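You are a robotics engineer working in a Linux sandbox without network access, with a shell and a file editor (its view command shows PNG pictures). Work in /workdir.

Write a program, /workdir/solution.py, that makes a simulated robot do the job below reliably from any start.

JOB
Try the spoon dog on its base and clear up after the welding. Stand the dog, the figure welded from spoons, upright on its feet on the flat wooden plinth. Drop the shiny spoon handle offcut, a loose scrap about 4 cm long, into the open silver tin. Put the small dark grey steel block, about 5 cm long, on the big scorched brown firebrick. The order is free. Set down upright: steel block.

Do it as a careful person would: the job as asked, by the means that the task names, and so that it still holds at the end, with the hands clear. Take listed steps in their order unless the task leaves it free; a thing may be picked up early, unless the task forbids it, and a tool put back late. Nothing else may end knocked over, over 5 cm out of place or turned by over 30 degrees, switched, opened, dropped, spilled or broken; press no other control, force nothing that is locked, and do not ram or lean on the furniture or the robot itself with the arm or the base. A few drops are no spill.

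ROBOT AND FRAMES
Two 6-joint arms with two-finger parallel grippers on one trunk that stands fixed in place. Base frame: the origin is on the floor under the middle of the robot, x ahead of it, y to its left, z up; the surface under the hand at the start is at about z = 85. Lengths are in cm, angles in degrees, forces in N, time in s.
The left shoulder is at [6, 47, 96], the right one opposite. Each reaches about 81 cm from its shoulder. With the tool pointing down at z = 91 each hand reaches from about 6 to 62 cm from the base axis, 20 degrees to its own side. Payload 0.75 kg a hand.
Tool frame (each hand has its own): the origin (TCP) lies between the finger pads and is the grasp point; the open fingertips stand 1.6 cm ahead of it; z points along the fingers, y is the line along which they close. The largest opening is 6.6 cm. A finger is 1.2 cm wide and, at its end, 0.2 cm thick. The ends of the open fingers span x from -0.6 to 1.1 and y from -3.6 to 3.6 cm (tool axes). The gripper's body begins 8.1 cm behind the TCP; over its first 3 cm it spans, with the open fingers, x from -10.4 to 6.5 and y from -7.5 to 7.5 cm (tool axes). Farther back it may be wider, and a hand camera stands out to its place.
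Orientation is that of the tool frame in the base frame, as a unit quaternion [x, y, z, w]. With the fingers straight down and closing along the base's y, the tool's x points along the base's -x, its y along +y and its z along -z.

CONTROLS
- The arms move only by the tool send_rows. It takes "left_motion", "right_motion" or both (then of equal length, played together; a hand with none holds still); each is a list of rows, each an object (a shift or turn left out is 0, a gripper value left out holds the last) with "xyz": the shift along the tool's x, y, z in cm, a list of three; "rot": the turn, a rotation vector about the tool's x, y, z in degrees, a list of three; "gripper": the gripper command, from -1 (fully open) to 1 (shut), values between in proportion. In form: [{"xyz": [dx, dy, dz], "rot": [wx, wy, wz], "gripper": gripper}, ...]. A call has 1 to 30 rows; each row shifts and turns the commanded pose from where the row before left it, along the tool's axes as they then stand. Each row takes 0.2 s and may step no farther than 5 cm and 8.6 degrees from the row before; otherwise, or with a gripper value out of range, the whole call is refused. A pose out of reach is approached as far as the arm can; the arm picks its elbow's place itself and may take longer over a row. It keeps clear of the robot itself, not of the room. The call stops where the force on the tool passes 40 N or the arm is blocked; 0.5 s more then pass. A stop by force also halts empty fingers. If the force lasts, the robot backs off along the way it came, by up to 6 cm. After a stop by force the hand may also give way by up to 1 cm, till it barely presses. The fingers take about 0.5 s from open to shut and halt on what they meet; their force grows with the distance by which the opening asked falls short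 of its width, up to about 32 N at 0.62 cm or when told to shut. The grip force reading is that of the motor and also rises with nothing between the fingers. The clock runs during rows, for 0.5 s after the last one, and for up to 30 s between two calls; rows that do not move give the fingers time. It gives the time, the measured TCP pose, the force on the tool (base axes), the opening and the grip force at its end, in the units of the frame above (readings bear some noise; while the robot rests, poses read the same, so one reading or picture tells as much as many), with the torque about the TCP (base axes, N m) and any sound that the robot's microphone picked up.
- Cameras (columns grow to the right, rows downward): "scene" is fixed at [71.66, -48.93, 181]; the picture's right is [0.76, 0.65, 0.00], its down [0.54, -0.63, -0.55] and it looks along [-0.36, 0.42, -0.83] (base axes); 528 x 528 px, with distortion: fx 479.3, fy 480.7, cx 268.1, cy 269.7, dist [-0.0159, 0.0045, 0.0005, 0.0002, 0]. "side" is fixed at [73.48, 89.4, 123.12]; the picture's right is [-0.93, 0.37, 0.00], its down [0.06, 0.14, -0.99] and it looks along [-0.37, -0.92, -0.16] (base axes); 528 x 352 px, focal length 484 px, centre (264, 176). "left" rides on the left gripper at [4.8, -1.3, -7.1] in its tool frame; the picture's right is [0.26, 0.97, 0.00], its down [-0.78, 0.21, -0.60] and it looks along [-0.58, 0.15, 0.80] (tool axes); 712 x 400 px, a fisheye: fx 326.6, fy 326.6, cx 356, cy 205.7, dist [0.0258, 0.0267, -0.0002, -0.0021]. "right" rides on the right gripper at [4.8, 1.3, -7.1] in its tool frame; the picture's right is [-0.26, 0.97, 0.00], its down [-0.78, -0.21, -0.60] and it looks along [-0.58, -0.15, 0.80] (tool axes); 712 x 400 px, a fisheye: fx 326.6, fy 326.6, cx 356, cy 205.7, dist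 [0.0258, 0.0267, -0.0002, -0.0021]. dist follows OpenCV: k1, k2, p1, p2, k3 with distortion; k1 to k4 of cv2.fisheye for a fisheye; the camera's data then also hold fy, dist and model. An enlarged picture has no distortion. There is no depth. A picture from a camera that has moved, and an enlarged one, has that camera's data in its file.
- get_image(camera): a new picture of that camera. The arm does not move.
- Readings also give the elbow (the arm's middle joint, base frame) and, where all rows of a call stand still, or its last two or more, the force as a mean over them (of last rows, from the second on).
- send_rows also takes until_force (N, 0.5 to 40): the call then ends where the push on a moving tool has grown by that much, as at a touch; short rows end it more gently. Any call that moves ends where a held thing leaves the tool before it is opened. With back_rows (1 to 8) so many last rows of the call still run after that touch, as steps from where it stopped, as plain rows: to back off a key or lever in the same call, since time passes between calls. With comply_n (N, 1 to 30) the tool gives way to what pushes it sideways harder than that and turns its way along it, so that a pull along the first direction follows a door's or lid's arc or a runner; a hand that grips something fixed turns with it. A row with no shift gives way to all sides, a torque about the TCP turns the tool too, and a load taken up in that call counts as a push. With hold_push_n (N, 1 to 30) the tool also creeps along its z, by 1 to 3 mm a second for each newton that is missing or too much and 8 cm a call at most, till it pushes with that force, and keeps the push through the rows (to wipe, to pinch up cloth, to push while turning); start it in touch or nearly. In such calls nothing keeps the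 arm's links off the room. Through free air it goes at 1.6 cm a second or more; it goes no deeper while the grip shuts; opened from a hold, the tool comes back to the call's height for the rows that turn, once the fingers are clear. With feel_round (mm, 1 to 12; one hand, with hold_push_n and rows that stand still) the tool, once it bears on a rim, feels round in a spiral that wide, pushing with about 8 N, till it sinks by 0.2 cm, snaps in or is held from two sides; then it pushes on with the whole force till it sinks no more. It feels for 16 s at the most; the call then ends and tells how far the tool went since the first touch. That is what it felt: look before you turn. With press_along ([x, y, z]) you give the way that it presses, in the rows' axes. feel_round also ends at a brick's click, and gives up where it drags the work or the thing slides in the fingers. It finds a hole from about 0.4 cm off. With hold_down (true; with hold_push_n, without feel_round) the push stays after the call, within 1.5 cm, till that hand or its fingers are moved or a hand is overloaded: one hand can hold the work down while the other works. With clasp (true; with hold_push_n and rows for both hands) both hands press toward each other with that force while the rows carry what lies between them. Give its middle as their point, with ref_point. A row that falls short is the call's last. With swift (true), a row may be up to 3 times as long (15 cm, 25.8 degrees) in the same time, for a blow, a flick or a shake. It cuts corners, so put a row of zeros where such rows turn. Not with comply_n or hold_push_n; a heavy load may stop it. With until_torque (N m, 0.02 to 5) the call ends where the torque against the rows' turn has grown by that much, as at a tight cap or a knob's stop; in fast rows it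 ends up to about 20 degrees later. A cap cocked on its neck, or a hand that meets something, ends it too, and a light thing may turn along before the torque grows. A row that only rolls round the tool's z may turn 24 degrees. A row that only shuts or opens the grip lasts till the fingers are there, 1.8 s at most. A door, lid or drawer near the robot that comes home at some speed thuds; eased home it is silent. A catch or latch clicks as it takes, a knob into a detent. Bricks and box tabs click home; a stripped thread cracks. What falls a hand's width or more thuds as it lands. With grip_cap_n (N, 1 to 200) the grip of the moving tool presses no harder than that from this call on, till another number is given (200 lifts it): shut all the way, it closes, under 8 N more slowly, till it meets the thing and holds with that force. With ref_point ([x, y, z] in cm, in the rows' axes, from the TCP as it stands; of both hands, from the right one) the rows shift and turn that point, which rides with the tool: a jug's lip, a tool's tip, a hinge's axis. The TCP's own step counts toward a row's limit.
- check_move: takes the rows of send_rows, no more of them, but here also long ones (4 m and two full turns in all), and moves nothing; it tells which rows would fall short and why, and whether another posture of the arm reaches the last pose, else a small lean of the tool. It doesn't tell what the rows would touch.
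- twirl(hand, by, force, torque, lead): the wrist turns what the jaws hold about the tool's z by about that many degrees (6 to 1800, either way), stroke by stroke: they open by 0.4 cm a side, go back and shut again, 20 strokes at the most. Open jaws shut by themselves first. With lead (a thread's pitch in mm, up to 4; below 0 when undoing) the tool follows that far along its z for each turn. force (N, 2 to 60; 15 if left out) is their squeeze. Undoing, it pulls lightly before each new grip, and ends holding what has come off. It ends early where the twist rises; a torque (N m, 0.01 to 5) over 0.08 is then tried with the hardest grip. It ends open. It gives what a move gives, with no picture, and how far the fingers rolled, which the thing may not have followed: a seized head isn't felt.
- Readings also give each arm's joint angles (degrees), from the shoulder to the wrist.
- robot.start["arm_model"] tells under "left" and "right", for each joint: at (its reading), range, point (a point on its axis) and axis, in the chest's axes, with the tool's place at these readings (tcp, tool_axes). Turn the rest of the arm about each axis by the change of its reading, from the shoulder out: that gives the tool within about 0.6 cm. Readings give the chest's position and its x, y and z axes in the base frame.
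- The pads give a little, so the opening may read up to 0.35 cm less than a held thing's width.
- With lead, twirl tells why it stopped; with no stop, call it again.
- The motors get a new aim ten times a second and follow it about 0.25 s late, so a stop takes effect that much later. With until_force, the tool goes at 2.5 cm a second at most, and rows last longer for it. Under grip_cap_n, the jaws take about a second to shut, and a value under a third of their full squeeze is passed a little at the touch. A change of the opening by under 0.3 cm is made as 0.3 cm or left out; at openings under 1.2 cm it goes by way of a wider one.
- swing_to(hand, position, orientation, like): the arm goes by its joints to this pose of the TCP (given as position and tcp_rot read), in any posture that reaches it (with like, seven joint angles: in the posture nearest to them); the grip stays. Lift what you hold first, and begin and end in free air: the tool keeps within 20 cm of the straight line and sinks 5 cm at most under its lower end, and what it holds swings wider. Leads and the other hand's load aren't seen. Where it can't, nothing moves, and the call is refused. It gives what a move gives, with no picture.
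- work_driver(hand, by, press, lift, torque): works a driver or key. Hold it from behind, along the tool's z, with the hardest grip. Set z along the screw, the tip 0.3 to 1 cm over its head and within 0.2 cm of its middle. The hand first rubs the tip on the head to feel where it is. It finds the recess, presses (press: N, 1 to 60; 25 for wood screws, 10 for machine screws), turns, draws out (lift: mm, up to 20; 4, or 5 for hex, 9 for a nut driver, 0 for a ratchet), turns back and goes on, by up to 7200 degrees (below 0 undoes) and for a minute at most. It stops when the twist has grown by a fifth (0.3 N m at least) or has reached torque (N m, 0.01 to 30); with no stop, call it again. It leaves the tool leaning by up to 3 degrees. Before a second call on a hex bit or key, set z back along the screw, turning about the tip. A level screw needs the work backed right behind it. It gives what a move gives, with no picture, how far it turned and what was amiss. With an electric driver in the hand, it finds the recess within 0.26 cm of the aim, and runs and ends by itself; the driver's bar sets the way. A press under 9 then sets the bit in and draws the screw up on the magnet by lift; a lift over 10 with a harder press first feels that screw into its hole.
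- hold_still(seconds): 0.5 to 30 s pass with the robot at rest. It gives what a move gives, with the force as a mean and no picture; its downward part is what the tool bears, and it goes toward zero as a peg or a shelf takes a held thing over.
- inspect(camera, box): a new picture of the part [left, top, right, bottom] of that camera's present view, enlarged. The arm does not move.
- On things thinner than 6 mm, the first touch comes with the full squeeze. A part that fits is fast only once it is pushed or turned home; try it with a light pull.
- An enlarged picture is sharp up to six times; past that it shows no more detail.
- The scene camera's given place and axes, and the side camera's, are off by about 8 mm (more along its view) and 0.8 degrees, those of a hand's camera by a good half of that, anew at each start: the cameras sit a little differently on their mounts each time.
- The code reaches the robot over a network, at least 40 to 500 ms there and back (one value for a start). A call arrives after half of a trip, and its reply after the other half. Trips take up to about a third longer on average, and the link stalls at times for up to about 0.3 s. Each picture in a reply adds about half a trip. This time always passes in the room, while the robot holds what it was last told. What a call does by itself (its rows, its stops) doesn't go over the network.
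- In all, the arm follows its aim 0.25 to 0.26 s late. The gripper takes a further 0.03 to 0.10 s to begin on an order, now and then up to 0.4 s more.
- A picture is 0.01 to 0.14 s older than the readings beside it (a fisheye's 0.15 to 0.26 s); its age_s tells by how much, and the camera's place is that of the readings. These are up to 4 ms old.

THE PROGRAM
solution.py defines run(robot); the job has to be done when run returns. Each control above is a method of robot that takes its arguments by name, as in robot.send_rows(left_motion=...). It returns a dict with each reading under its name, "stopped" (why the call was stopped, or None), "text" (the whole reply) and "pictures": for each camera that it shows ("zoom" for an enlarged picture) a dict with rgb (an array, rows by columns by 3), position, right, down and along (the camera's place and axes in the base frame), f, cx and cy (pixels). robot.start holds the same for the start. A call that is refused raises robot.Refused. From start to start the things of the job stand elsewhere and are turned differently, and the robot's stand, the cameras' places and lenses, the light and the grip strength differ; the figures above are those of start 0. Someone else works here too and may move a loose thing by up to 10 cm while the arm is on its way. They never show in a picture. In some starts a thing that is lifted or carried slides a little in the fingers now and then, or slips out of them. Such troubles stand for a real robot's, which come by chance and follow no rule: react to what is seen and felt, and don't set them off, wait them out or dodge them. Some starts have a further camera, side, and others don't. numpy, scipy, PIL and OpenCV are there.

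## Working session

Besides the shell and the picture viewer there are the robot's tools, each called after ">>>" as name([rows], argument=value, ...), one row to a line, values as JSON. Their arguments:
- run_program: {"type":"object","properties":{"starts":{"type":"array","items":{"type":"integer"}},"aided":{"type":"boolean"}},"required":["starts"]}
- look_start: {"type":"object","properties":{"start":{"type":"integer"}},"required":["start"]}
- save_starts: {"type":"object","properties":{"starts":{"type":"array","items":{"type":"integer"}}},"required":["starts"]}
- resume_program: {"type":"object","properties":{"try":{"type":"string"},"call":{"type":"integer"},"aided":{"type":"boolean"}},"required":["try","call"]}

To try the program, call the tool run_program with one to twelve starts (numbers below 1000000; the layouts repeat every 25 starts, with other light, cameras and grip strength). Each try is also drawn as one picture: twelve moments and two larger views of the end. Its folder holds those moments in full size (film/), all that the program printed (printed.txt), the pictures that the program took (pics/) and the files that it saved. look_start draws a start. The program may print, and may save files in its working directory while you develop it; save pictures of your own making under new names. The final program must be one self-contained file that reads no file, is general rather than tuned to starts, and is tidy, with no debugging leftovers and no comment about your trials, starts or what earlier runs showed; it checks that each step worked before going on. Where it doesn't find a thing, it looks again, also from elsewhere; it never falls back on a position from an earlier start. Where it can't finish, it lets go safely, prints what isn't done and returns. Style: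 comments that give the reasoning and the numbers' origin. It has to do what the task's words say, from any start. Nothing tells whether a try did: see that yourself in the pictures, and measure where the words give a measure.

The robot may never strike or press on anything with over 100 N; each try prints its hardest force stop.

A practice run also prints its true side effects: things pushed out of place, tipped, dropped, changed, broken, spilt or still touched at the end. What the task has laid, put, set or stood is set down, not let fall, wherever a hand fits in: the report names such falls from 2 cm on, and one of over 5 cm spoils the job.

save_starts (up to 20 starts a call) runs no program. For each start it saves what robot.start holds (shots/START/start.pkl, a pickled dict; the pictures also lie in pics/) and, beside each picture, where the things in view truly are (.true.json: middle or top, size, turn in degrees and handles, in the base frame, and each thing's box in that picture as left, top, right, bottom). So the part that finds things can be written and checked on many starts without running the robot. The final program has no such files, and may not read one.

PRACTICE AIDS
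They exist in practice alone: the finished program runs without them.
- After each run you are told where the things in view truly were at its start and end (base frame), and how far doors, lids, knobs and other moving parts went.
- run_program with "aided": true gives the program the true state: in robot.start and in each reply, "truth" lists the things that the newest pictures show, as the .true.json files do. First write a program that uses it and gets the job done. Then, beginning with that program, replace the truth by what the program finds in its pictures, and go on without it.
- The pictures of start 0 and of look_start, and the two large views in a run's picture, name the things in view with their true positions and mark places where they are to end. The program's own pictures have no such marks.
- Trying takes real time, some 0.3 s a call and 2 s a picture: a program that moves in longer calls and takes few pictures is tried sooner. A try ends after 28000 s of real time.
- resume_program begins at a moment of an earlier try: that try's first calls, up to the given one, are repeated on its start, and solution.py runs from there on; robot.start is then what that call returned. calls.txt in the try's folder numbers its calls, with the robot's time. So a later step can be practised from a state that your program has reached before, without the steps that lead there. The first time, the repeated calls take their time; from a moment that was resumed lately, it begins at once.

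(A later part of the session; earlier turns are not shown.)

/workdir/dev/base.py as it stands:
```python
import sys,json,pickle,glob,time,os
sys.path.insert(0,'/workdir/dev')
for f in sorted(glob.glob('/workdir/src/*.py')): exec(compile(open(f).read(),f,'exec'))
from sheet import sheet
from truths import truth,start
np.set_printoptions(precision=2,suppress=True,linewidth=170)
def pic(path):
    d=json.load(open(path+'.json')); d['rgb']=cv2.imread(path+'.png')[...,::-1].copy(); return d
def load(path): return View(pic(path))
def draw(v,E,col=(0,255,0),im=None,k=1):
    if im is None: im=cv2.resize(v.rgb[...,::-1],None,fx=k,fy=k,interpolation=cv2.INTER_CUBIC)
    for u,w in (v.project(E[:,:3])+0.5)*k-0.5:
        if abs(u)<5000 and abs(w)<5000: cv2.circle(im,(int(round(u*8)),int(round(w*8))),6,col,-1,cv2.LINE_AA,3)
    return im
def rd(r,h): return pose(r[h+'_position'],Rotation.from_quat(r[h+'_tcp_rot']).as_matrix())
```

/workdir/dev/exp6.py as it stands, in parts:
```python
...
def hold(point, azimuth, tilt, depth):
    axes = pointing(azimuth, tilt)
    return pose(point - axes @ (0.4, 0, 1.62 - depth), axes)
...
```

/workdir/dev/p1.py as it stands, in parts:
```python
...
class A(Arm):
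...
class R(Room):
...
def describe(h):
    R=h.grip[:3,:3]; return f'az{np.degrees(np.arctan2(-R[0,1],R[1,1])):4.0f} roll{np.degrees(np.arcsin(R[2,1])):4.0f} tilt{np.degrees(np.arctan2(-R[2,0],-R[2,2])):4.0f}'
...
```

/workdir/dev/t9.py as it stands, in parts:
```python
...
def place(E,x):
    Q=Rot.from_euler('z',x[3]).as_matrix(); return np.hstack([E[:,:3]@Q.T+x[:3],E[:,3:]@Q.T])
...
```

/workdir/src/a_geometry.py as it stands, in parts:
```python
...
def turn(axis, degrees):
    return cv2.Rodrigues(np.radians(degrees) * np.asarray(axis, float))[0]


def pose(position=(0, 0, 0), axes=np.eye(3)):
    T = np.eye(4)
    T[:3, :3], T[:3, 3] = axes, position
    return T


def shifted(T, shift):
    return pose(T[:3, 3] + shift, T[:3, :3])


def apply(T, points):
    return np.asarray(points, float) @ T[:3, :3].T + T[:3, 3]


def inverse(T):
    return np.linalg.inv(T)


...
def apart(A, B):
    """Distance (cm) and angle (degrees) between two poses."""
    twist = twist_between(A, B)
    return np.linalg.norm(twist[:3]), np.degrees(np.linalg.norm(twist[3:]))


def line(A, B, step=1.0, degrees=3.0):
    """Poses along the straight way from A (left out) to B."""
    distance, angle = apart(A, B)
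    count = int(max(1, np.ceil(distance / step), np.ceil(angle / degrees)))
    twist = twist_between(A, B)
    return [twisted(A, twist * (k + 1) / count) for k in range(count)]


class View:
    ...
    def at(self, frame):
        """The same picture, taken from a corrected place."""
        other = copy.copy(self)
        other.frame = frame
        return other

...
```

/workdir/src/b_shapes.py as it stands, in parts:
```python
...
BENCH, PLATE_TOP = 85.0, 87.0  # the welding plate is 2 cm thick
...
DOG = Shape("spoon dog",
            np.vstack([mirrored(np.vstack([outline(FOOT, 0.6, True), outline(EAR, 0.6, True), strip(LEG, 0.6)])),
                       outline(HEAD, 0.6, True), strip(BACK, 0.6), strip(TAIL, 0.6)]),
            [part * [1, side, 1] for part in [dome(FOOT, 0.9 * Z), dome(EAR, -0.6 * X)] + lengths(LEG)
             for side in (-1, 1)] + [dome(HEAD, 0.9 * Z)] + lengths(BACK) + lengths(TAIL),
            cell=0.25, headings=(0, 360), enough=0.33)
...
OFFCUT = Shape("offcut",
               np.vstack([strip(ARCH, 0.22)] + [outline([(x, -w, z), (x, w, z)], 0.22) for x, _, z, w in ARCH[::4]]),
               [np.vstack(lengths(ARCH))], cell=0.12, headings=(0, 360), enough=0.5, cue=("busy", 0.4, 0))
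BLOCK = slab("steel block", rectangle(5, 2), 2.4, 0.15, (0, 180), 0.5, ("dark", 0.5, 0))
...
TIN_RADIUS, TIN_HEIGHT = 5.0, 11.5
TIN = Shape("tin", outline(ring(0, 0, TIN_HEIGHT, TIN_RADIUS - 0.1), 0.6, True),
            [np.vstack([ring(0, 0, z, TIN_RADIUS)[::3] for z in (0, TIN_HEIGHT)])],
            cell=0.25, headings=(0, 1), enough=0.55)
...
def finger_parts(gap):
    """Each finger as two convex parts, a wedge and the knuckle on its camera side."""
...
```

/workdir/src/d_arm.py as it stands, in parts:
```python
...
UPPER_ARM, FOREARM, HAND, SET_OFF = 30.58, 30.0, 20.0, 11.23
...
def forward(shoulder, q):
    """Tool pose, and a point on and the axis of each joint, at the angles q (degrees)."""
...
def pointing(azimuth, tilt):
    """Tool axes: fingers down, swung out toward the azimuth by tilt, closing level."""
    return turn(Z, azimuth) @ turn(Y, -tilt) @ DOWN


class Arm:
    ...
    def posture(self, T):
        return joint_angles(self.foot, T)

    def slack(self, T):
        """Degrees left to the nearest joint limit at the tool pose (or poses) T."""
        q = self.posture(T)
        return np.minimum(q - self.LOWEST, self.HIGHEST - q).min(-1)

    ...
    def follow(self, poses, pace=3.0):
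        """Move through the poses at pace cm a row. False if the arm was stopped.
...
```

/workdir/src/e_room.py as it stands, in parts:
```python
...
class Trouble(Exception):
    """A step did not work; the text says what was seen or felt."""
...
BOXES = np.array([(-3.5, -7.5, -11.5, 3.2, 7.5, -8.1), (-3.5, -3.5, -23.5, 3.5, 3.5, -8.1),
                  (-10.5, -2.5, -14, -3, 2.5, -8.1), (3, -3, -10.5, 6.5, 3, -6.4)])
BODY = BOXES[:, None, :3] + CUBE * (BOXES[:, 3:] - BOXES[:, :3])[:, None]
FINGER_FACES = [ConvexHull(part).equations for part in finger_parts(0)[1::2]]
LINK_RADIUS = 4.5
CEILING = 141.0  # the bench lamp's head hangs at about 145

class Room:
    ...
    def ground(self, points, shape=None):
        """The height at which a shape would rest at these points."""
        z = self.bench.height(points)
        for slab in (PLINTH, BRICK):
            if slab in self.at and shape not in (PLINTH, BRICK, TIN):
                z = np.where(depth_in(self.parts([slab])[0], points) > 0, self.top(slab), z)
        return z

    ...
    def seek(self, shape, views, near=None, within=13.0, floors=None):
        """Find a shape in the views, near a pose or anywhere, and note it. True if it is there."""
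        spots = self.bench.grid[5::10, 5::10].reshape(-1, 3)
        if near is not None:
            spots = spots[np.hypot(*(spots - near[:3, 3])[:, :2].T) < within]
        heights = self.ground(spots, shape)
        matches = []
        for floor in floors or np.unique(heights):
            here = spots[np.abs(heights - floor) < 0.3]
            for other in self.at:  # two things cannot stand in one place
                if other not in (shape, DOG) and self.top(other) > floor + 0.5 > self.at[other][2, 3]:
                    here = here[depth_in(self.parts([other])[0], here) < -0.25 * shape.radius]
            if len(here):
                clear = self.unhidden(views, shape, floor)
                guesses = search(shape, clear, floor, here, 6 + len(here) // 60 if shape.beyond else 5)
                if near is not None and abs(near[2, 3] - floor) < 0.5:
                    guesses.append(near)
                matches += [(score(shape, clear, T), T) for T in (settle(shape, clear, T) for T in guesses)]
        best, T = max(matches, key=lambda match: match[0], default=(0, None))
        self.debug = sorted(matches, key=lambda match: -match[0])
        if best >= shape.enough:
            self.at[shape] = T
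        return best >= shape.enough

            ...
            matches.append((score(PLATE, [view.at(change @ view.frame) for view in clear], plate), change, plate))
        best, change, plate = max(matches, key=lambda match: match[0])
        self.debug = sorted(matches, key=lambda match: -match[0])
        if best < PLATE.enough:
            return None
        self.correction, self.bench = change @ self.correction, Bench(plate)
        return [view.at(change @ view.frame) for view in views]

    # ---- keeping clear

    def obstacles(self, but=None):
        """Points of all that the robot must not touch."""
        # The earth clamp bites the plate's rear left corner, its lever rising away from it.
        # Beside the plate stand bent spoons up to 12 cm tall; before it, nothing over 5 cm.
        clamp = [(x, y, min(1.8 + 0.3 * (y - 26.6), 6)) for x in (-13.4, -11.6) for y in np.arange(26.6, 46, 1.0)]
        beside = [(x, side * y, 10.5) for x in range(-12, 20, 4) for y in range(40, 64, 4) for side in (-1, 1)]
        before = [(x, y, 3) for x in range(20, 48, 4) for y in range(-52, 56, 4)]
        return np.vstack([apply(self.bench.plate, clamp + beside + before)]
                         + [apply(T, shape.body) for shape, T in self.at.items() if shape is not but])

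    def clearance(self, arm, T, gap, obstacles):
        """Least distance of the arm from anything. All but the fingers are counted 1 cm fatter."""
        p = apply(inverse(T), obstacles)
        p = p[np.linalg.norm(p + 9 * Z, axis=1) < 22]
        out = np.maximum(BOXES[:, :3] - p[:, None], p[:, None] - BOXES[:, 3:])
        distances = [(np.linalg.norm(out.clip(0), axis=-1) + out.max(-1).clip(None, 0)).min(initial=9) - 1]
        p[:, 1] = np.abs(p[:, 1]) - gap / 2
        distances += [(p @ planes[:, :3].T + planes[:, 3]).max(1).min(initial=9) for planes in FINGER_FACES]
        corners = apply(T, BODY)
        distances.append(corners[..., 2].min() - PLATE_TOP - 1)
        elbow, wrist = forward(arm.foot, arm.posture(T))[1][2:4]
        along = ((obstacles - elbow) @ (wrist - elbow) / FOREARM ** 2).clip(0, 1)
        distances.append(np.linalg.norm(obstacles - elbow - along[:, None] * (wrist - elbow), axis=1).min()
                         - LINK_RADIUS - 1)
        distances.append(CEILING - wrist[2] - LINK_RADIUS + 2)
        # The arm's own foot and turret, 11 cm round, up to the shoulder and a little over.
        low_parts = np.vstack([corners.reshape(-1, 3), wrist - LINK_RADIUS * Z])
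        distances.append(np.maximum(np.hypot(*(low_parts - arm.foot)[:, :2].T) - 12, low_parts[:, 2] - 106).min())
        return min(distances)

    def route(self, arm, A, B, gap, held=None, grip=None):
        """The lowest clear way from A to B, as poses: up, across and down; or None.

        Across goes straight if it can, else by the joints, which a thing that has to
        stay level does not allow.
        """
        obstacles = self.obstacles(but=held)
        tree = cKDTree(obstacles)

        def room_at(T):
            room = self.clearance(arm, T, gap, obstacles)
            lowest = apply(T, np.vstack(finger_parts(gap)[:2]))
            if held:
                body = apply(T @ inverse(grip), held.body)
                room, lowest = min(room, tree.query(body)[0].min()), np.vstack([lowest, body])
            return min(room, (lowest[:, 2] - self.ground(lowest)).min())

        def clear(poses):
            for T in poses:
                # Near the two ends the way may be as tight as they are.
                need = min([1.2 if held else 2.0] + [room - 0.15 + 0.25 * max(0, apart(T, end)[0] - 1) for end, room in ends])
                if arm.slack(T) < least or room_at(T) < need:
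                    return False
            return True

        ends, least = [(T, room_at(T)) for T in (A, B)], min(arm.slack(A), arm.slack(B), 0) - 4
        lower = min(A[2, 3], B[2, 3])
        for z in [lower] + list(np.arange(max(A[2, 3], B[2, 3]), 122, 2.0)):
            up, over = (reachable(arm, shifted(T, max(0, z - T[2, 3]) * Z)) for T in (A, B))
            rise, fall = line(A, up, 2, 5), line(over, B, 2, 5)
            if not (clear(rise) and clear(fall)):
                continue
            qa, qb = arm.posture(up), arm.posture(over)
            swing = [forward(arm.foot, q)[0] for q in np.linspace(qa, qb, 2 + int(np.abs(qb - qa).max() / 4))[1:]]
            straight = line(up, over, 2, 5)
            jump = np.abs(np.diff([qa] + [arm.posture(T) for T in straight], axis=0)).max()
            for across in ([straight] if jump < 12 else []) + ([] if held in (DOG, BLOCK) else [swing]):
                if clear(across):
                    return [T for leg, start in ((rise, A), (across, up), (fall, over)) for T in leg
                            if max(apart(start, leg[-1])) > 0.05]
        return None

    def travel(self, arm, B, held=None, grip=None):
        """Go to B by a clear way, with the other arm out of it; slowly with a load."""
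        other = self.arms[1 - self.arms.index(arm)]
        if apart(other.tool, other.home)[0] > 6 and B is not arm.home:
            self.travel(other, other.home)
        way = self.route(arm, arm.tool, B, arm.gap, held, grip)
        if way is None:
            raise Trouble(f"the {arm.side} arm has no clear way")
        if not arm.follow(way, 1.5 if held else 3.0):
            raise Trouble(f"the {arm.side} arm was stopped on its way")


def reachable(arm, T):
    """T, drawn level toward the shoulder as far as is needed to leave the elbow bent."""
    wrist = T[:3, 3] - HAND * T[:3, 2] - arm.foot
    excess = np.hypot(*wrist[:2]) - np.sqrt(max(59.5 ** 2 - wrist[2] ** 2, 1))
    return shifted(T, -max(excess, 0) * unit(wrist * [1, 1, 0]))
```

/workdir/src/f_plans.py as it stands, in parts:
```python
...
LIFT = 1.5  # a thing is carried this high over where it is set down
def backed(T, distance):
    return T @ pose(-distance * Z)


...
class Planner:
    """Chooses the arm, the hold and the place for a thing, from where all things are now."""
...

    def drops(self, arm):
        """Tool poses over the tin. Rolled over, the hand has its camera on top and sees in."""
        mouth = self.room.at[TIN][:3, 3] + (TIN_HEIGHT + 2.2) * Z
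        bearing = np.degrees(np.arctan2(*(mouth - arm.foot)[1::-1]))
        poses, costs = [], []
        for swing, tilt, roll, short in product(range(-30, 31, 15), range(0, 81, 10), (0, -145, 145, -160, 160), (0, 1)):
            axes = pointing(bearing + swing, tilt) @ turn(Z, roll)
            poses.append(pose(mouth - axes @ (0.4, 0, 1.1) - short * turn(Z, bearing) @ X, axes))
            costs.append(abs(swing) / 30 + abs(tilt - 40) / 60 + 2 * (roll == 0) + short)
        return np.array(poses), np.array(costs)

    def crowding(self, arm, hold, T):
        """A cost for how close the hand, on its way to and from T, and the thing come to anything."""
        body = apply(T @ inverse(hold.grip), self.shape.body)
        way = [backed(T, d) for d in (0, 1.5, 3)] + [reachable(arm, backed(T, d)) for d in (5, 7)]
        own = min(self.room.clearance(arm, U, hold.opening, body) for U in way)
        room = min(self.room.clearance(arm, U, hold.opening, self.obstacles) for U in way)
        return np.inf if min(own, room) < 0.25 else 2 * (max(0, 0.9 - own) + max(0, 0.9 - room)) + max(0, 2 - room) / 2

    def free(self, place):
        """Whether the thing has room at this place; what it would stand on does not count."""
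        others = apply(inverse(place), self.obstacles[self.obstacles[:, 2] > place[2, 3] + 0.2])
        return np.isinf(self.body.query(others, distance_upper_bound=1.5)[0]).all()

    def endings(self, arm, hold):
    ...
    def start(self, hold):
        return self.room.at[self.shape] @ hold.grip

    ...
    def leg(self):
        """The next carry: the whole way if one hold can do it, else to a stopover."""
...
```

View /workdir/view/a.png

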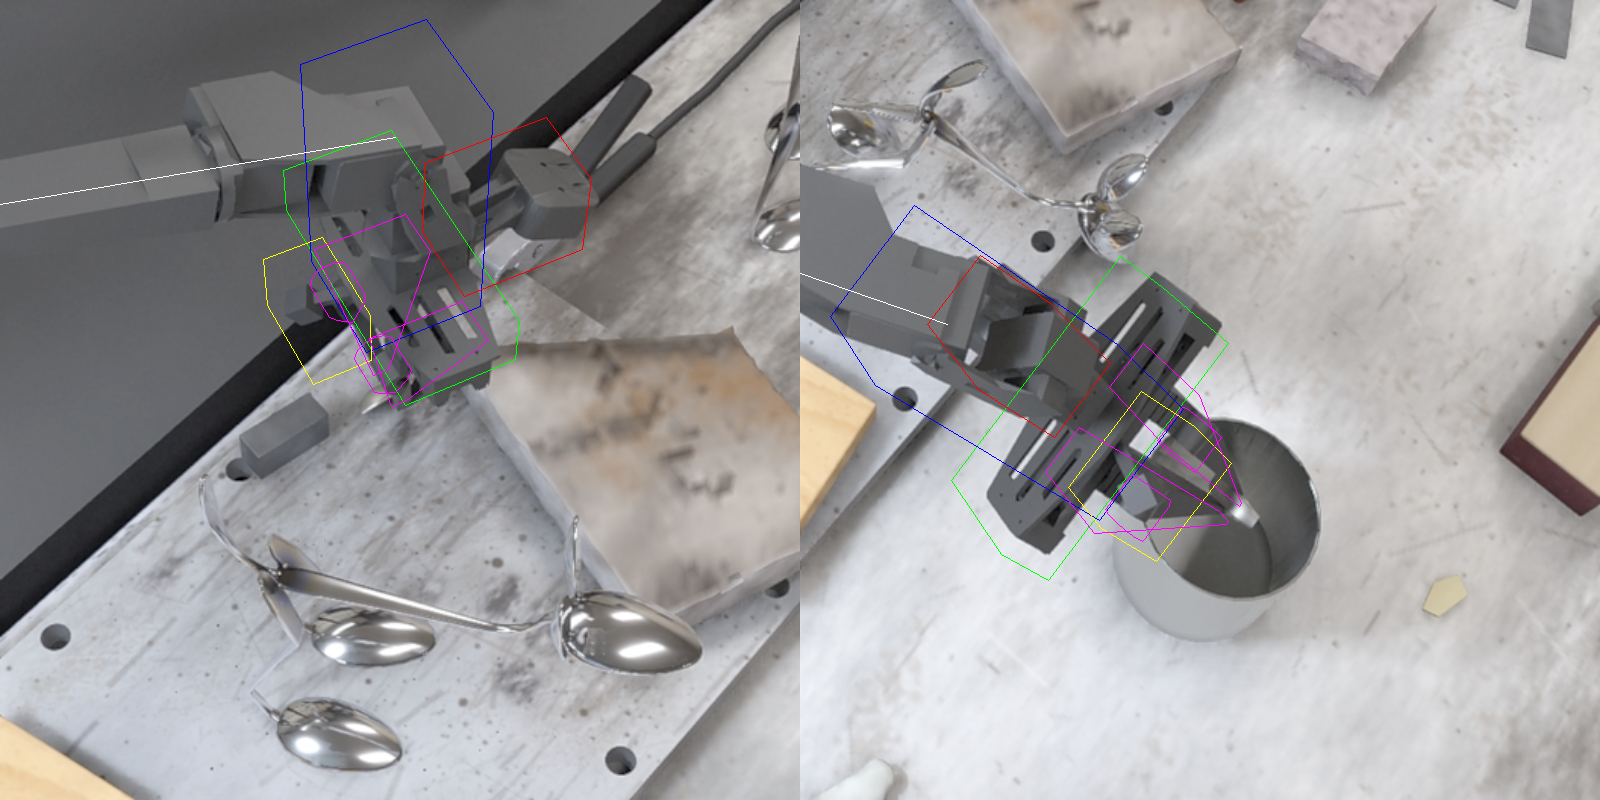

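```bash
cd /workdir && python3 - <<'E'
import re
s=open('src/e_room.py').read()
a=s.index('    # ---- keeping clear'); b=s.index('def reachable(arm, T):')
new='''    # ---- keeping clear

    def obstacles(self, but=None):
        """Points of what the robot must not touch, in two sets: what tips easily, and the rest."""
        # The earth clamp bites the plate's rear left corner, its lever rising away from it.
        # Beside the plate stand bent spoons up to 12 cm tall; before it, nothing over 5 cm.
        clamp = [(x, y, min(1.8 + 0.3 * (y - 26.6), 6)) for x in (-13.4, -11.6) for y in np.arange(26.6, 46, 1.0)]
        beside = [(x, side * y, 10.5) for x in range(-12, 20, 4) for y in range(40, 64, 4) for side in (-1, 1)]
        before = [(x, y, 3) for x in range(20, 48, 4) for y in range(-52, 56, 4)]
        tall, low = [np.zeros((1, 3))], [apply(self.bench.plate, clamp + beside + before)]
        for shape, T in self.at.items():
            if shape is not but:
                (tall if shape.height > 8 else low).append(apply(T, shape.body))
        return np.vstack(tall), np.vstack(low)

    def clearance(self, arm, T, gap, point_sets):
        """The arm's least distance from each set of points; all but the fingers count 1 cm fatter."""
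        elbow, wrist = forward(arm.foot, arm.posture(T))[1][2:4]
        least = []
        for points in point_sets:
            p = (points - T[:3, 3]) @ T[:3, :3]
            p = p[np.linalg.norm(p + 9 * Z, axis=1) < 22]
            out = np.maximum(BOXES[:, :3] - p[:, None], p[:, None] - BOXES[:, 3:])
            distances = [(np.linalg.norm(out.clip(0), axis=-1) + out.max(-1).clip(None, 0)).min(initial=9) - 1]
            p[:, 1] = np.abs(p[:, 1]) - gap / 2
            distances += [(p @ planes[:, :3].T + planes[:, 3]).max(1).min(initial=9) for planes in FINGER_FACES]
            along = ((points - elbow) @ (wrist - elbow) / FOREARM ** 2).clip(0, 1)
            off_forearm = np.linalg.norm(points - elbow - along[:, None] * (wrist - elbow), axis=1).min()
            least.append(min(distances + [off_forearm - LINK_RADIUS - 1]))
        # With the last set count the plate, the lamp, and the arm's own foot and turret,
        # which are 11 cm round and end a little over the shoulder.
        corners = np.vstack([apply(T, BODY).reshape(-1, 3), wrist - LINK_RADIUS * Z])
        off_turret = np.maximum(np.hypot(*(corners - arm.foot)[:, :2].T) - 12, corners[:, 2] - 106).min()
        least[-1] = min(least[-1], corners[:, 2].min() - PLATE_TOP - 1, CEILING - wrist[2], off_turret)
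        return np.array(least)

    def route(self, arm, A, B, gap, held=None, grip=None):
        """The lowest clear way from A to B, as poses: up, across and down; or None.

        Under way the soft arm strays by up to 2.5 cm, so the dog and the tin get twice that
        if at all possible. Over flat things a load is kept low, in case it slips.
        """
        obstacles = self.obstacles(but=held)
        trees = [cKDTree(points) for points in obstacles]
        fingers, known = np.vstack(finger_parts(gap)[:2]), {}

        def room_at(T):
            if T.tobytes() not in known:
                room, lowest = self.clearance(arm, T, gap, obstacles), apply(T, fingers)
                if held:
                    body = apply(T @ inverse(grip), held.body)
                    room = np.minimum(room, [tree.query(body, distance_upper_bound=9)[0].min() for tree in trees])
                    lowest = np.vstack([lowest, body])
                known[T.tobytes()] = np.minimum(room, [9, (lowest[:, 2] - self.ground(lowest)).min()])
            return known[T.tobytes()]

        def clear(poses, wanted):
            def fits(T):  # near the two ends the way may be as tight as they are
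                near = [room_at(end) - 0.15 + 0.25 * max(0, apart(T, end)[0] - 1) for end in (A, B)]
                return (room_at(T) >= np.min(near + [wanted], axis=0)).all()

            return all(fits(T) for first in range(5) for T in poses[first::5])

        least = min(arm.slack(A), arm.slack(B), 0) - 4
        for wanted in ((5, 1.2), (3.5, 1.2), (2, 1.0)) if held else ((5, 3), (3.5, 2.5), (2, 1.5)):
            for way in ways(arm, A, B, level=held in (DOG, BLOCK)):
                if arm.slack(np.array(way)).min() > least and clear(way, wanted):
                    self.debug = wanted
                    return way
        return None

    def travel(self, arm, B, held=None, grip=None):
        """Go to B by a clear way, with the other arm out of it; slowly with a load."""
        other = self.arms[1 - self.arms.index(arm)]
        if apart(other.tool, other.home)[0] > 6 and B is not arm.home:
            self.travel(other, other.home)
        way = self.route(arm, arm.tool, B, arm.gap, held, grip)
        if way is None:
            raise Trouble(f"the {arm.side} arm has no clear way")
        if not arm.follow(way, 1.5 if held else 3.0):
            raise Trouble(f"the {arm.side} arm was stopped on its way")


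def ways(arm, A, B, level):
    """Ways from A to B at rising heights: straight across or, if the load may tilt, by the joints."""
    for z in [min(A[2, 3], B[2, 3])] + list(np.arange(max(A[2, 3], B[2, 3]), 122, 1.0 if level else 3.0)):
        up, over = (reachable(arm, shifted(T, (z - T[2, 3]) * Z)) if z > T[2, 3] + 0.05 else T for T in (A, B))
        rise, fall = (line(P, Q, 2, 5) if P is not Q else [] for P, Q in ((A, up), (over, B)))
        straight = line(up, over, 2, 5)
        postures = arm.posture(np.array([up] + straight))
        if np.abs(np.diff(postures, axis=0)).max() < 12:
            yield rise + straight + fall
        for arch in () if level else (0, 10, 20):  # degrees by which the shoulder lifts the arm midway
            count = 3 + int((np.abs(postures[-1] - postures[0]).max() + 2 * arch) / 4)
            swing = np.linspace(postures[0], postures[-1], count)
            swing[:, 1] -= arch * np.sin(np.linspace(0, np.pi, count))
            yield rise + [forward(arm.foot, q)[0] for q in swing[1:-1]] + [over] + fall


'''
s=s[:a]+new+s[b:]
s=s.replace("CEILING = 141.0  # the bench lamp's head hangs at about 145","CEILING = 140.0  # for the wrist; the bench lamp's head hangs at about 145")
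s=s.replace('''        best, T = max(matches, key=lambda match: match[0], default=(0, None))
        self.debug = sorted(matches''','''        if near is not None:  # it takes less to believe that a thing is still where it was
            matches = [(value + 0.3 * shape.enough * (apart(T, near)[0] < 0.7), T) for value, T in matches]
        best, T = max(matches, key=lambda match: match[0], default=(0, None))
        self.debug = sorted(matches''')
open('src/e_room.py','w').write(s)

s=open('src/f_plans.py').read()
s=s.replace('''        own = min(self.room.clearance(arm, U, hold.opening, body) for U in way)
        room = min(self.room.clearance(arm, U, hold.opening, self.obstacles) for U in way)
        return np.inf if min(own, room) < 0.25 else 2 * (max(0, 0.9 - own) + max(0, 0.9 - room)) + max(0, 2 - room) / 2
''','''        own, tall, low = np.min([self.room.clearance(arm, U, hold.opening, (body, *self.obstacles)) for U in way], 0)
        if min(own, tall - 0.7, low) < 0.25:
            return np.inf
        return 2 * (max(0, 0.9 - own) + max(0, 0.9 - low)) + max(0, 2 - low) / 2 + max(0, 3 - tall)
''')
s=s.replace('''        others = apply(inverse(place), self.obstacles[self.obstacles[:, 2] > place[2, 3] + 0.2])
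        return np.isinf(self.body.query(others, distance_upper_bound=1.5)[0]).all()
''','''        return all(np.isinf(self.body.query(apply(inverse(place), points[points[:, 2] > place[2, 3] + 0.2]),
                                            distance_upper_bound=margin)[0]).all()
                   for points, margin in zip(self.obstacles, (3, 1.5)))
''')
open('src/f_plans.py','w').write(s)
E
cat > dev/p3.py <<'E'
from p1 import *
def rt(room,arm,A,B,gap,held=None,grip=None):
    t0=time.time(); w=room.route(arm,A,B,gap,held,grip)
    if w is None: return 'NOWAY'
    ob=room.obstacles(but=held); c=np.array([room.clearance(arm,T,gap,ob) for T in w])
    return f'{room.debug[0]}/{c[:,0].min():.1f} z{max(T[2,3] for T in w):.0f} n{len(w)} {time.time()-t0:.0f}s'
for n in map(int,sys.argv[1:]):
    room=R(n)
    for shape in [eval(x) for x in os.environ.get("S","OFFCUT,BLOCK,DOG").split(",")]:
        for k in range(3):
            t0=time.time(); pl=Planner(room,shape)
            try: leg=pl.leg()
            except Trouble as e: print(n,e,round(time.time()-t0,1)); break
            t0=time.time()-t0; arm,h=leg.arm,leg.hold; S=pl.start(h)
            a=rt(room,arm,arm.home,reachable(arm,backed(S,7)),h.opening)
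            b=rt(room,arm,S,shifted(leg.target,(LIFT*Z if pl.places is not None or not leg.last else 0*Z)),1,shape,h.grip)
            room.at[shape]=leg.target@inverse(h.grip)
            if shape is OFFCUT and leg.last: room.at.pop(OFFCUT)
            c=rt(room,arm,reachable(arm,backed(leg.target,7)),arm.home,h.opening)
            print(f'{n:2} {shape.name[-5:]:5} {arm.side[0]}',describe(h),f'c{pl.debug:.1f}','->' if leg.last else 'RL',f'{t0:.0f}s |',a,'|',b,'|',c,flush=True)
            if leg.last: break
E
cd dev; (python3 p3.py $(seq 0 12) > /tmp/a.txt 2>&1 &  python3 p3.py $(seq 13 24) > /tmp/b.txt 2>&1; wait); cat /tmp/a.txt /tmp/b.txt | sed 's/  */ /g'
```

```text
 0 ffcut r az -0 roll -9 tilt 15 c6.9 -> 1s | 5/5.3 z114 n21 0s | 5/1.1 z121 n54 0s | 5/5.3 z114 n38 0s
 0 block l az -0 roll 0 tilt -0 c1.2 -> 3s | 5/5.8 z113 n28 0s | 5/4.3 z95 n16 0s | 5/8.0 z114 n24 0s
 0 n dog r az -0 roll 0 tilt -0 c0.0 -> 1s | 5/5.7 z115 n17 0s | 5/8.0 z102 n13 0s | 5/5.9 z115 n13 0s
1 no hand can take the offcut to the tin 1.1
 1 block l az -0 roll 0 tilt -30 c2.2 -> 1s | 5/5.1 z114 n39 0s | 2/2.3 z101 n26 0s | 5/8.0 z114 n37 0s
 1 n dog l az -0 roll -8 tilt -0 c1.3 RL 4s | 5/5.7 z114 n21 0s | 5/8.0 z99 n9 0s | 5/6.0 z114 n24 0s
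 1 n dog r az -0 roll 8 tilt 10 c0.5 -> 0s | 5/4.2 z115 n18 0s | 5/8.0 z102 n10 0s | 5/5.7 z114 n13 0s
 2 ffcut l az -0 roll -9 tilt -0 c6.3 -> 1s | 5/8.0 z113 n14 0s | 5/1.2 z119 n36 0s | 5/4.9 z114 n34 0s
 2 block l az -0 roll 0 tilt 15 c1.8 -> 2s | 5/4.4 z113 n19 0s | 2/2.3 z94 n15 0s | 5/8.0 z114 n16 0s
 2 n dog l az -0 roll -8 tilt -0 c0.8 RL 6s | 5/5.7 z114 n22 0s | 5/8.0 z99 n8 0s | 5/6.3 z114 n25 0s
 2 n dog r az -0 roll 0 tilt -0 c0.0 -> 1s | 5/5.2 z114 n24 0s | 5/8.0 z102 n10 0s | 5/5.4 z114 n17 0s
 3 ffcut r az -0 roll -9 tilt 15 c7.4 -> 1s | 5/5.3 z114 n21 0s | 5/1.2 z120 n47 0s | 5/5.3 z114 n27 0s
 3 block l az -0 roll 0 tilt -30 c2.1 -> 1s | 5/5.2 z114 n38 0s | 3.5/3.6 z109 n32 0s | 5/8.0 z114 n29 0s
 3 n dog r az -0 roll 0 tilt -0 c0.0 -> 1s | 5/5.7 z115 n17 0s | 5/8.0 z102 n16 0s | 5/5.5 z114 n8 0s
 4 ffcut l az -0 roll -9 tilt -0 c5.7 -> 1s | 5/8.0 z113 n25 0s | 5/1.2 z111 n31 0s | 5/4.4 z114 n26 0s
 4 block l az -0 roll 0 tilt -0 c1.4 -> 2s | 5/3.8 z113 n17 0s | 3.5/3.0 z94 n14 0s | 5/8.0 z114 n24 0s
 4 n dog l az -0 roll -22 tilt 10 c3.2 -> 0s | 5/4.5 z113 n19 0s | 5/8.0 z102 n13 0s | 5/5.6 z114 n27 0s
 5 ffcut l az -0 roll -9 tilt -0 c5.7 -> 1s | 5/8.0 z113 n15 0s | 5/1.3 z110 n29 0s | 5/5.3 z114 n27 0s
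 5 block l az 180 roll 0 tilt -15 c1.6 -> 2s | 5/6.1 z113 n22 0s | 3.5/4.3 z94 n15 0s | 5/8.0 z114 n25 0s
 5 n dog r az -0 roll 15 tilt 10 c2.2 -> 0s | 5/4.3 z116 n19 0s | 5/8.0 z107 n17 0s | 5/5.0 z114 n16 0s
 6 ffcut l az -0 roll -9 tilt -0 c5.5 -> 1s | 5/8.0 z113 n14 0s | 5/1.1 z110 n29 0s | 5/6.0 z114 n25 0s
 6 block l az 180 roll 0 tilt -15 c1.7 -> 2s | 5/4.1 z117 n50 0s | 2/2.6 z94 n17 0s | 5/8.0 z114 n37 0s
 6 n dog l az -0 roll -8 tilt -0 c0.9 RL 5s | 5/5.7 z114 n22 0s | 5/8.0 z99 n7 0s | 5/5.1 z114 n24 0s
 6 n dog r az -0 roll 0 tilt 5 c0.2 -> 0s | 5/5.1 z116 n19 0s | 5/8.0 z102 n11 0s | 5/5.5 z114 n17 0s
 7 ffcut l az -0 roll -9 tilt -0 c5.6 -> 1s | 5/8.0 z113 n14 0s | 5/1.1 z110 n29 0s | 5/5.9 z114 n26 0s
 7 block l az 180 roll 0 tilt -30 c2.8 -> 1s | 5/5.1 z113 n22 0s | 2/2.5 z93 n18 0s | 5/8.0 z114 n19 0s
 7 n dog l az -0 roll -8 tilt 10 c1.7 RL 3s | 5/4.2 z114 n24 0s | 5/8.0 z99 n7 0s | 5/4.8 z114 n24 0s
 7 n dog r az -0 roll 8 tilt 10 c0.6 -> 0s | 5/4.2 z114 n25 0s | 5/8.0 z102 n10 0s | 5/5.8 z115 n15 0s
 8 ffcut l az -0 roll -9 tilt -0 c7.5 RL 7s | 5/8.0 z113 n17 0s | 5/8.0 z96 n12 0s | 5/8.0 z114 n20 0s
 8 ffcut r az -0 roll 0 tilt 15 c4.3 -> 1s | 5/7.2 z114 n36 0s | 5/1.1 z117 n49 0s | 5/5.9 z114 n27 0s
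 8 block l az 180 roll 0 tilt -0 c1.1 -> 4s | 5/3.6 z113 n24 0s | 3.5/3.5 z94 n15 0s | 5/8.0 z114 n20 0s
 8 n dog r az -0 roll 0 tilt 10 c0.4 -> 0s | 5/4.2 z116 n19 0s | 5/8.0 z102 n12 0s | 5/5.2 z114 n12 0s
 9 ffcut l az -0 roll -9 tilt -0 c5.8 -> 1s | 5/8.0 z113 n25 0s | 5/1.1 z112 n34 0s | 5/3.6 z114 n41 0s
 9 block l az 180 roll 0 tilt -0 c1.1 -> 3s | 5/7.4 z113 n14 0s | 5/5.1 z101 n20 0s | 5/8.0 z114 n15 0s
 9 n dog l az -0 roll -22 tilt 10 c3.6 -> 0s | 5/4.5 z113 n19 0s | 5/8.0 z102 n12 0s | 5/6.8 z115 n17 0s
10 ffcut l az -0 roll -9 tilt -0 c5.9 -> 1s | 5/8.0 z114 n24 0s | 5/1.2 z112 n32 0s | 5/3.1 z118 n46 0s
10 block l az 180 roll 0 tilt -0 c1.1 -> 4s | 5/5.7 z113 n15 0s | 5/4.6 z119 n40 0s | 5/8.0 z114 n21 0s
10 n dog l az -0 roll -22 tilt 10 c2.9 -> 0s | 5/4.5 z113 n17 0s | 5/8.0 z102 n15 0s | 5/5.5 z114 n27 0s
11 ffcut l az -0 roll -9 tilt -0 c5.8 -> 1s | 5/8.0 z114 n24 0s | 5/1.2 z112 n32 0s | 5/5.2 z114 n27 0s
11 block l az -0 roll 0 tilt -15 c2.0 -> 2s | 5/3.4 z113 n20 0s | 2/2.1 z94 n16 0s | 5/8.0 z114 n28 0s
11 n dog l az -0 roll -15 tilt 5 c1.1 -> 0s | 5/5.2 z113 n18 0s | 5/8.0 z102 n13 0s | 5/5.7 z114 n25 0s
12 ffcut r az -0 roll -9 tilt 15 c6.8 -> 1s | 5/5.3 z114 n21 0s | 5/1.0 z117 n47 0s | 5/5.9 z114 n26 0s
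12 block l az 180 roll 0 tilt 15 c1.6 -> 3s | 5/4.2 z113 n28 0s | 5/3.4 z118 n39 0s | 5/8.0 z114 n23 0s
12 n dog r az -0 roll 0 tilt -0 c0.0 -> 1s | 5/5.7 z115 n17 0s | 5/8.0 z102 n15 0s | 5/5.5 z115 n12 0s
13 ffcut r az -0 roll -9 tilt 15 c7.1 -> 1s | 5/5.3 z114 n21 0s | 5/1.1 z117 n47 0s | 5/4.5 z114 n26 0s
13 block r az 180 roll 0 tilt -30 c3.1 -> 1s | 3.5/3.5 z114 n50 0s | 2/2.5 z115 n37 0s | 3.5/6.5 z118 n48 0s
13 n dog r az -0 roll 0 tilt -0 c0.0 -> 1s | 5/5.7 z115 n17 0s | 5/8.0 z102 n15 0s | 5/5.2 z115 n11 0s
14 ffcut l az -0 roll -9 tilt -0 c5.7 -> 1s | 5/8.0 z113 n14 0s | 5/1.2 z111 n30 0s | 5/5.2 z114 n27 0s
14 block l az 180 roll 0 tilt -30 c2.1 -> 1s | 5/6.4 z114 n38 0s | 3.5/3.9 z93 n17 0s | 5/8.0 z114 n37 0s
14 n dog l az -0 roll 0 tilt 10 c1.6 RL 6s | 5/4.2 z114 n22 0s | 5/8.0 z99 n19 0s | 5/5.4 z114 n28 0s
14 n dog r az -0 roll 8 tilt -0 c0.5 -> 0s | 5/5.7 z114 n27 0s | 5/8.0 z102 n12 0s | 5/6.1 z114 n19 0s
15 ffcut l az -0 roll -9 tilt -0 c6.2 -> 1s | 5/8.0 z113 n14 0s | 5/1.2 z119 n35 0s | 5/4.9 z114 n33 0s
15 block l az 180 roll 0 tilt 30 c2.6 -> 2s | 5/8.0 z113 n20 0s | 3.5/4.0 z94 n16 0s | 5/8.0 z114 n15 0s
15 n dog l az -0 roll -8 tilt -0 c0.7 RL 6s | 5/5.7 z114 n22 0s | 5/8.0 z99 n8 0s | 5/5.1 z114 n25 0s
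15 n dog r az -0 roll 0 tilt -0 c0.0 -> 1s | 5/5.7 z116 n19 0s | 5/8.0 z102 n10 0s | 5/6.7 z114 n13 0s
16 ffcut r az -0 roll -9 tilt 15 c6.8 -> 1s | 5/5.3 z114 n21 0s | 5/1.0 z117 n47 0s | 5/5.9 z114 n26 0s
16 block r az 180 roll 0 tilt -30 c2.6 -> 2s | 5/5.8 z114 n47 0s | 3.5/3.7 z112 n33 0s | 3.5/6.5 z118 n48 0s
16 n dog r az -0 roll 0 tilt -0 c0.0 -> 1s | 5/5.7 z115 n17 0s | 5/8.0 z102 n13 0s | 5/5.7 z114 n8 0s
17 ffcut r az -0 roll -9 tilt 15 c6.4 -> 1s | 5/6.3 z117 n23 0s | 5/1.1 z121 n52 0s | 5/6.2 z114 n33 0s
17 block l az 180 roll 0 tilt -15 c2.2 -> 2s | 5/8.0 z113 n28 0s | 5/8.0 z94 n13 0s | 5/8.0 z114 n26 0s
17 n dog r az -0 roll 0 tilt -0 c0.0 -> 1s | 5/5.1 z115 n17 0s | 5/8.0 z102 n14 0s | 5/6.1 z115 n14 0s
18 ffcut l az -0 roll -9 tilt -0 c5.8 -> 1s | 5/8.0 z113 n25 0s | 5/1.1 z112 n33 0s | 5/2.9 z114 n33 0s
18 block l az 180 roll 0 tilt -15 c1.5 -> 2s | 5/5.1 z114 n36 0s | 3.5/3.7 z94 n16 0s | 5/8.0 z114 n39 0s
18 n dog l az -0 roll -22 tilt 10 c3.1 -> 0s | 5/4.5 z113 n19 0s | 5/8.0 z102 n14 0s | 5/5.6 z114 n28 0s
19 ffcut r az -0 roll -9 tilt 15 c6.9 -> 1s | 5/5.3 z114 n21 0s | 5/1.1 z121 n54 0s | 5/5.4 z114 n34 0s
19 block l az -0 roll 0 tilt 30 c2.6 -> 2s | 5/5.0 z113 n30 0s | 5/2.6 z97 n19 0s | 5/8.0 z114 n22 0s
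19 n dog r az -0 roll 0 tilt -0 c0.0 -> 1s | 5/5.7 z115 n17 0s | 5/8.0 z102 n13 0s | 5/6.1 z114 n9 0s
20 ffcut l az -0 roll -9 tilt -0 c6.6 -> 1s | 5/8.0 z113 n14 0s | 5/1.2 z111 n32 0s | 5/5.1 z114 n27 0s
20 block l az 180 roll 0 tilt -0 c1.1 -> 3s | 5/5.9 z114 n33 0s | 5/4.9 z97 n16 0s | 5/7.6 z114 n30 0s
20 n dog l az -0 roll -8 tilt -0 c0.7 RL 5s | 5/5.7 z114 n22 0s | 5/8.0 z99 n8 0s | 5/5.1 z114 n25 0s
20 n dog r az -0 roll 0 tilt -0 c0.0 -> 1s | 5/5.7 z116 n19 0s | 5/8.0 z102 n11 0s | 5/6.6 z114 n13 0s
21 ffcut r az -0 roll -9 tilt 15 c7.3 -> 1s | 5/5.3 z114 n21 0s | 5/1.2 z117 n51 0s | 5/5.7 z114 n29 0s
21 block l az 180 roll 0 tilt 30 c2.0 -> 1s | 5/8.0 z113 n27 0s | 5/5.4 z94 n14 0s | 5/8.0 z114 n22 0s
21 n dog r az -0 roll 0 tilt -0 c0.1 -> 1s | 5/5.7 z115 n17 0s | 5/8.0 z102 n12 0s | 5/6.1 z114 n10 0s
22 ffcut l az -0 roll -9 tilt -0 c5.6 -> 1s | 5/8.0 z114 n24 0s | 5/1.2 z103 n29 0s | 5/4.8 z114 n41 0s
22 block l az 180 roll 0 tilt -0 c1.1 -> 3s | 5/7.4 z113 n13 0s | 5/5.1 z101 n21 0s | 5/8.0 z114 n14 0s
22 n dog l az -0 roll -15 tilt 10 c1.4 -> 0s | 5/4.3 z113 n18 0s | 5/8.0 z102 n14 0s | 5/5.1 z114 n26 0s
23 ffcut l az -0 roll -9 tilt -0 c6.9 -> 1s | 5/8.0 z113 n14 0s | 5/1.1 z112 n33 0s | 5/1.9 z114 n41 0s
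23 block l az -0 roll 0 tilt -0 c1.1 -> 4s | 5/4.6 z113 n18 0s | 3.5/3.5 z99 n19 0s | 5/7.4 z114 n16 0s
23 n dog l az -0 roll -8 tilt -0 c0.7 RL 6s | 5/5.7 z114 n22 0s | 5/8.0 z99 n8 0s | 5/5.1 z114 n25 0s
23 n dog r az -0 roll 0 tilt -0 c0.0 -> 1s | 5/5.7 z116 n19 0s | 5/8.0 z102 n9 0s | 5/5.0 z114 n17 0s
24 ffcut l az -0 roll -9 tilt -0 c5.9 -> 1s | 5/8.0 z113 n15 0s | 5/1.2 z110 n28 0s | 5/4.3 z114 n41 0s
24 block l az 180 roll 0 tilt -0 c1.1 -> 4s | 5/4.2 z114 n36 0s | 3.5/4.0 z94 n15 0s | 5/7.7 z114 n30 0s
24 n dog r az -0 roll 15 tilt 10 c2.2 -> 0s | 5/4.3 z116 n19 0s | 5/8.0 z110 n20 0s | 5/5.2 z114 n15 0s
```

```bash
cd /workdir && python3 - <<'E'
s=open('src/f_plans.py').read()
a=s.index('    def drops(self, arm):'); b=s.index('    def crowding(')
s=s[:a]+'''    def drops(self, arm):
        """Tool poses over the tin. Rolled over, the hand has its camera on top and sees in."""
        mouth = self.room.at[TIN][:3, 3] + TIN_HEIGHT * Z
        bearing = np.degrees(np.arctan2(*(mouth - arm.foot)[1::-1]))
        poses, costs = [], []
        for swing, tilt, roll, short in product((0, -15, 15, -30, 30), range(0, 91, 10), (0, -145, 145, -160, 160), (0, 1, 2)):
            axes = pointing(bearing + swing, tilt) @ turn(Z, roll)
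            # The flatter the fingers lie, the higher they must be to keep 2.5 cm off the rim.
            spot = mouth + (2.5 + 3 * (tilt / 90) ** 2) * Z - short * turn(Z, bearing) @ X
            poses.append(pose(spot - axes @ (0.4, 0, 1.1), axes))
            costs.append(abs(swing) / 30 + abs(tilt - 40) / 60 + 2 * (roll == 0) + short ** 2)
        return np.array(poses), np.array(costs)

'''+s[b:]
s=s.replace("max(0, 3 - tall)","max(0, 2.5 - tall)")
open('src/f_plans.py','w').write(s)
E
cd dev; (S=OFFCUT python3 p3.py $(seq 0 12) > /tmp/a.txt 2>&1 &  S=OFFCUT python3 p3.py $(seq 13 24) > /tmp/b.txt 2>&1; wait); cat /tmp/a.txt /tmp/b.txt | sed 's/  */ /g' | cut -d'|' -f1,3
(S=DOG,BLOCK python3 p3.py $(seq 0 12) > /tmp/a.txt 2>&1 &  S=DOG,BLOCK python3 p3.py $(seq 13 24) > /tmp/b.txt 2>&1; wait); cat /tmp/a.txt /tmp/b.txt | sed 's/  */ /g' | grep -v " dog " | cut -d'|' -f1,3
```

```text
 0 ffcut r az -0 roll -9 tilt 15 c5.5 -> 1s | 5/2.4 z117 n40 0s 
 1 ffcut l az -0 roll -9 tilt -0 c5.8 -> 1s | NOWAY 
 2 ffcut l az -0 roll -9 tilt -0 c5.0 -> 1s | 5/1.1 z121 n36 0s 
 3 ffcut r az -0 roll -9 tilt 15 c5.6 -> 2s | 5/2.4 z127 n64 0s 
 4 ffcut l az -0 roll -9 tilt -0 c3.9 -> 1s | 5/2.4 z113 n31 0s 
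 5 ffcut l az -0 roll -9 tilt -0 c3.7 -> 1s | 5/2.4 z112 n29 0s 
 6 ffcut l az -0 roll -9 tilt -0 c3.8 -> 1s | 5/1.9 z111 n28 0s 
 7 ffcut l az -0 roll -9 tilt -0 c3.9 -> 1s | 5/1.7 z111 n28 0s 
 8 ffcut l az -0 roll -9 tilt -0 c6.1 RL 8s | 5/8.0 z96 n12 0s 
 8 ffcut r az -0 roll 0 tilt 15 c2.8 -> 2s | 5/2.4 z116 n57 0s 
 9 ffcut l az -0 roll -9 tilt -0 c4.6 -> 1s | 5/2.0 z112 n30 0s 
10 ffcut l az -0 roll -9 tilt -0 c4.1 -> 1s | 5/2.4 z114 n32 0s 
11 ffcut l az -0 roll -9 tilt -0 c3.9 -> 1s | 5/2.4 z113 n31 0s 
12 ffcut r az -0 roll -9 tilt 15 c5.3 -> 1s | 5/2.0 z117 n47 0s 
13 ffcut r az -0 roll -9 tilt 15 c5.5 -> 1s | 5/2.4 z122 n47 0s 
14 ffcut l az -0 roll -9 tilt -0 c4.0 -> 1s | 5/2.3 z112 n30 0s 
15 ffcut l az -0 roll -9 tilt -0 c4.9 -> 1s | 5/1.8 z112 n30 0s 
16 ffcut r az -0 roll -9 tilt 15 c5.5 -> 1s | 5/2.4 z117 n40 0s 
17 ffcut r az -0 roll -9 tilt 15 c5.1 -> 1s | 5/1.9 z122 n55 0s 
18 ffcut l az -0 roll -9 tilt -0 c4.7 -> 1s | 5/2.2 z113 n33 0s 
19 ffcut r az -0 roll -9 tilt 15 c5.5 -> 1s | 5/2.4 z127 n56 0s 
20 ffcut l az -0 roll -9 tilt -0 c4.4 -> 1s | 5/1.7 z112 n31 0s 
21 ffcut r az -0 roll -9 tilt 15 c5.5 -> 1s | 5/2.4 z127 n56 0s 
22 ffcut l az -0 roll -9 tilt -0 c4.0 -> 1s | 5/2.4 z113 n31 0s 
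23 ffcut l az -0 roll -9 tilt -0 c5.3 -> 2s | NOWAY 
24 ffcut l az -0 roll -9 tilt -0 c4.0 -> 1s | 5/2.5 z112 n29 0s 
 0 block l az -0 roll 0 tilt -0 c1.2 -> 4s | 5/8.0 z94 n15 0s 
 1 block l az 180 roll 0 tilt -0 c1.1 -> 3s | 5/8.0 z94 n18 0s 
 2 block l az -0 roll 0 tilt -0 c1.1 -> 3s | 5/8.0 z94 n15 0s 
 3 block l az -0 roll 0 tilt -30 c2.1 -> 2s | 5/8.0 z93 n18 0s 
 4 block l az 180 roll 0 tilt -0 c1.1 -> 4s | 5/8.0 z94 n15 0s 
 5 block l az -0 roll 0 tilt -0 c1.1 -> 4s | 5/8.0 z94 n15 0s 
 6 block l az -0 roll 0 tilt -0 c1.1 -> 4s | 5/7.1 z94 n17 0s 
 7 block l az -0 roll 0 tilt -0 c1.1 -> 4s | 5/4.2 z115 n38 0s 
 8 block l az 180 roll 0 tilt -0 c1.1 -> 4s | 5/8.0 z94 n15 0s 
 9 block l az 180 roll 0 tilt -0 c1.1 -> 3s | 5/8.0 z94 n13 0s 
10 block l az 180 roll 0 tilt -0 c1.1 -> 4s | 5/8.0 z94 n15 0s 
11 block l az -0 roll 0 tilt -0 c1.1 -> 4s | 5/8.0 z94 n16 0s 
12 block l az 180 roll 0 tilt 15 c1.6 -> 4s | 5/8.0 z94 n15 0s 
13 block r az -0 roll 0 tilt -30 c2.8 -> 2s | 5/7.0 z93 n34 0s 
14 block l az -0 roll 0 tilt -0 c1.1 -> 4s | 5/8.0 z94 n18 0s 
15 block l az 180 roll 0 tilt -0 c1.1 -> 3s | 5/8.0 z94 n16 0s 
16 block r az -0 roll 0 tilt 30 c2.6 -> 3s | 5/4.8 z94 n17 0s 
17 block l az 180 roll 0 tilt -15 c2.2 -> 3s | 5/8.0 z94 n13 0s 
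18 block l az 180 roll 0 tilt -0 c1.1 -> 4s | 5/8.0 z94 n16 0s 
19 block l az -0 roll 0 tilt 30 c2.0 -> 3s | 5/8.0 z94 n16 0s 
20 block l az 180 roll 0 tilt -0 c1.1 -> 4s | 5/8.0 z94 n13 0s 
21 block l az 180 roll 0 tilt 15 c1.6 -> 2s | 5/8.0 z94 n14 0s 
22 block l az 180 roll 0 tilt -0 c1.1 -> 3s | 5/8.0 z94 n14 0s 
23 block l az -0 roll 0 tilt -0 c1.1 -> 3s | 5/8.0 z94 n14 0s 
24 block l az -0 roll 0 tilt -0 c1.1 -> 4s | 5/8.0 z94 n15 0s 
```

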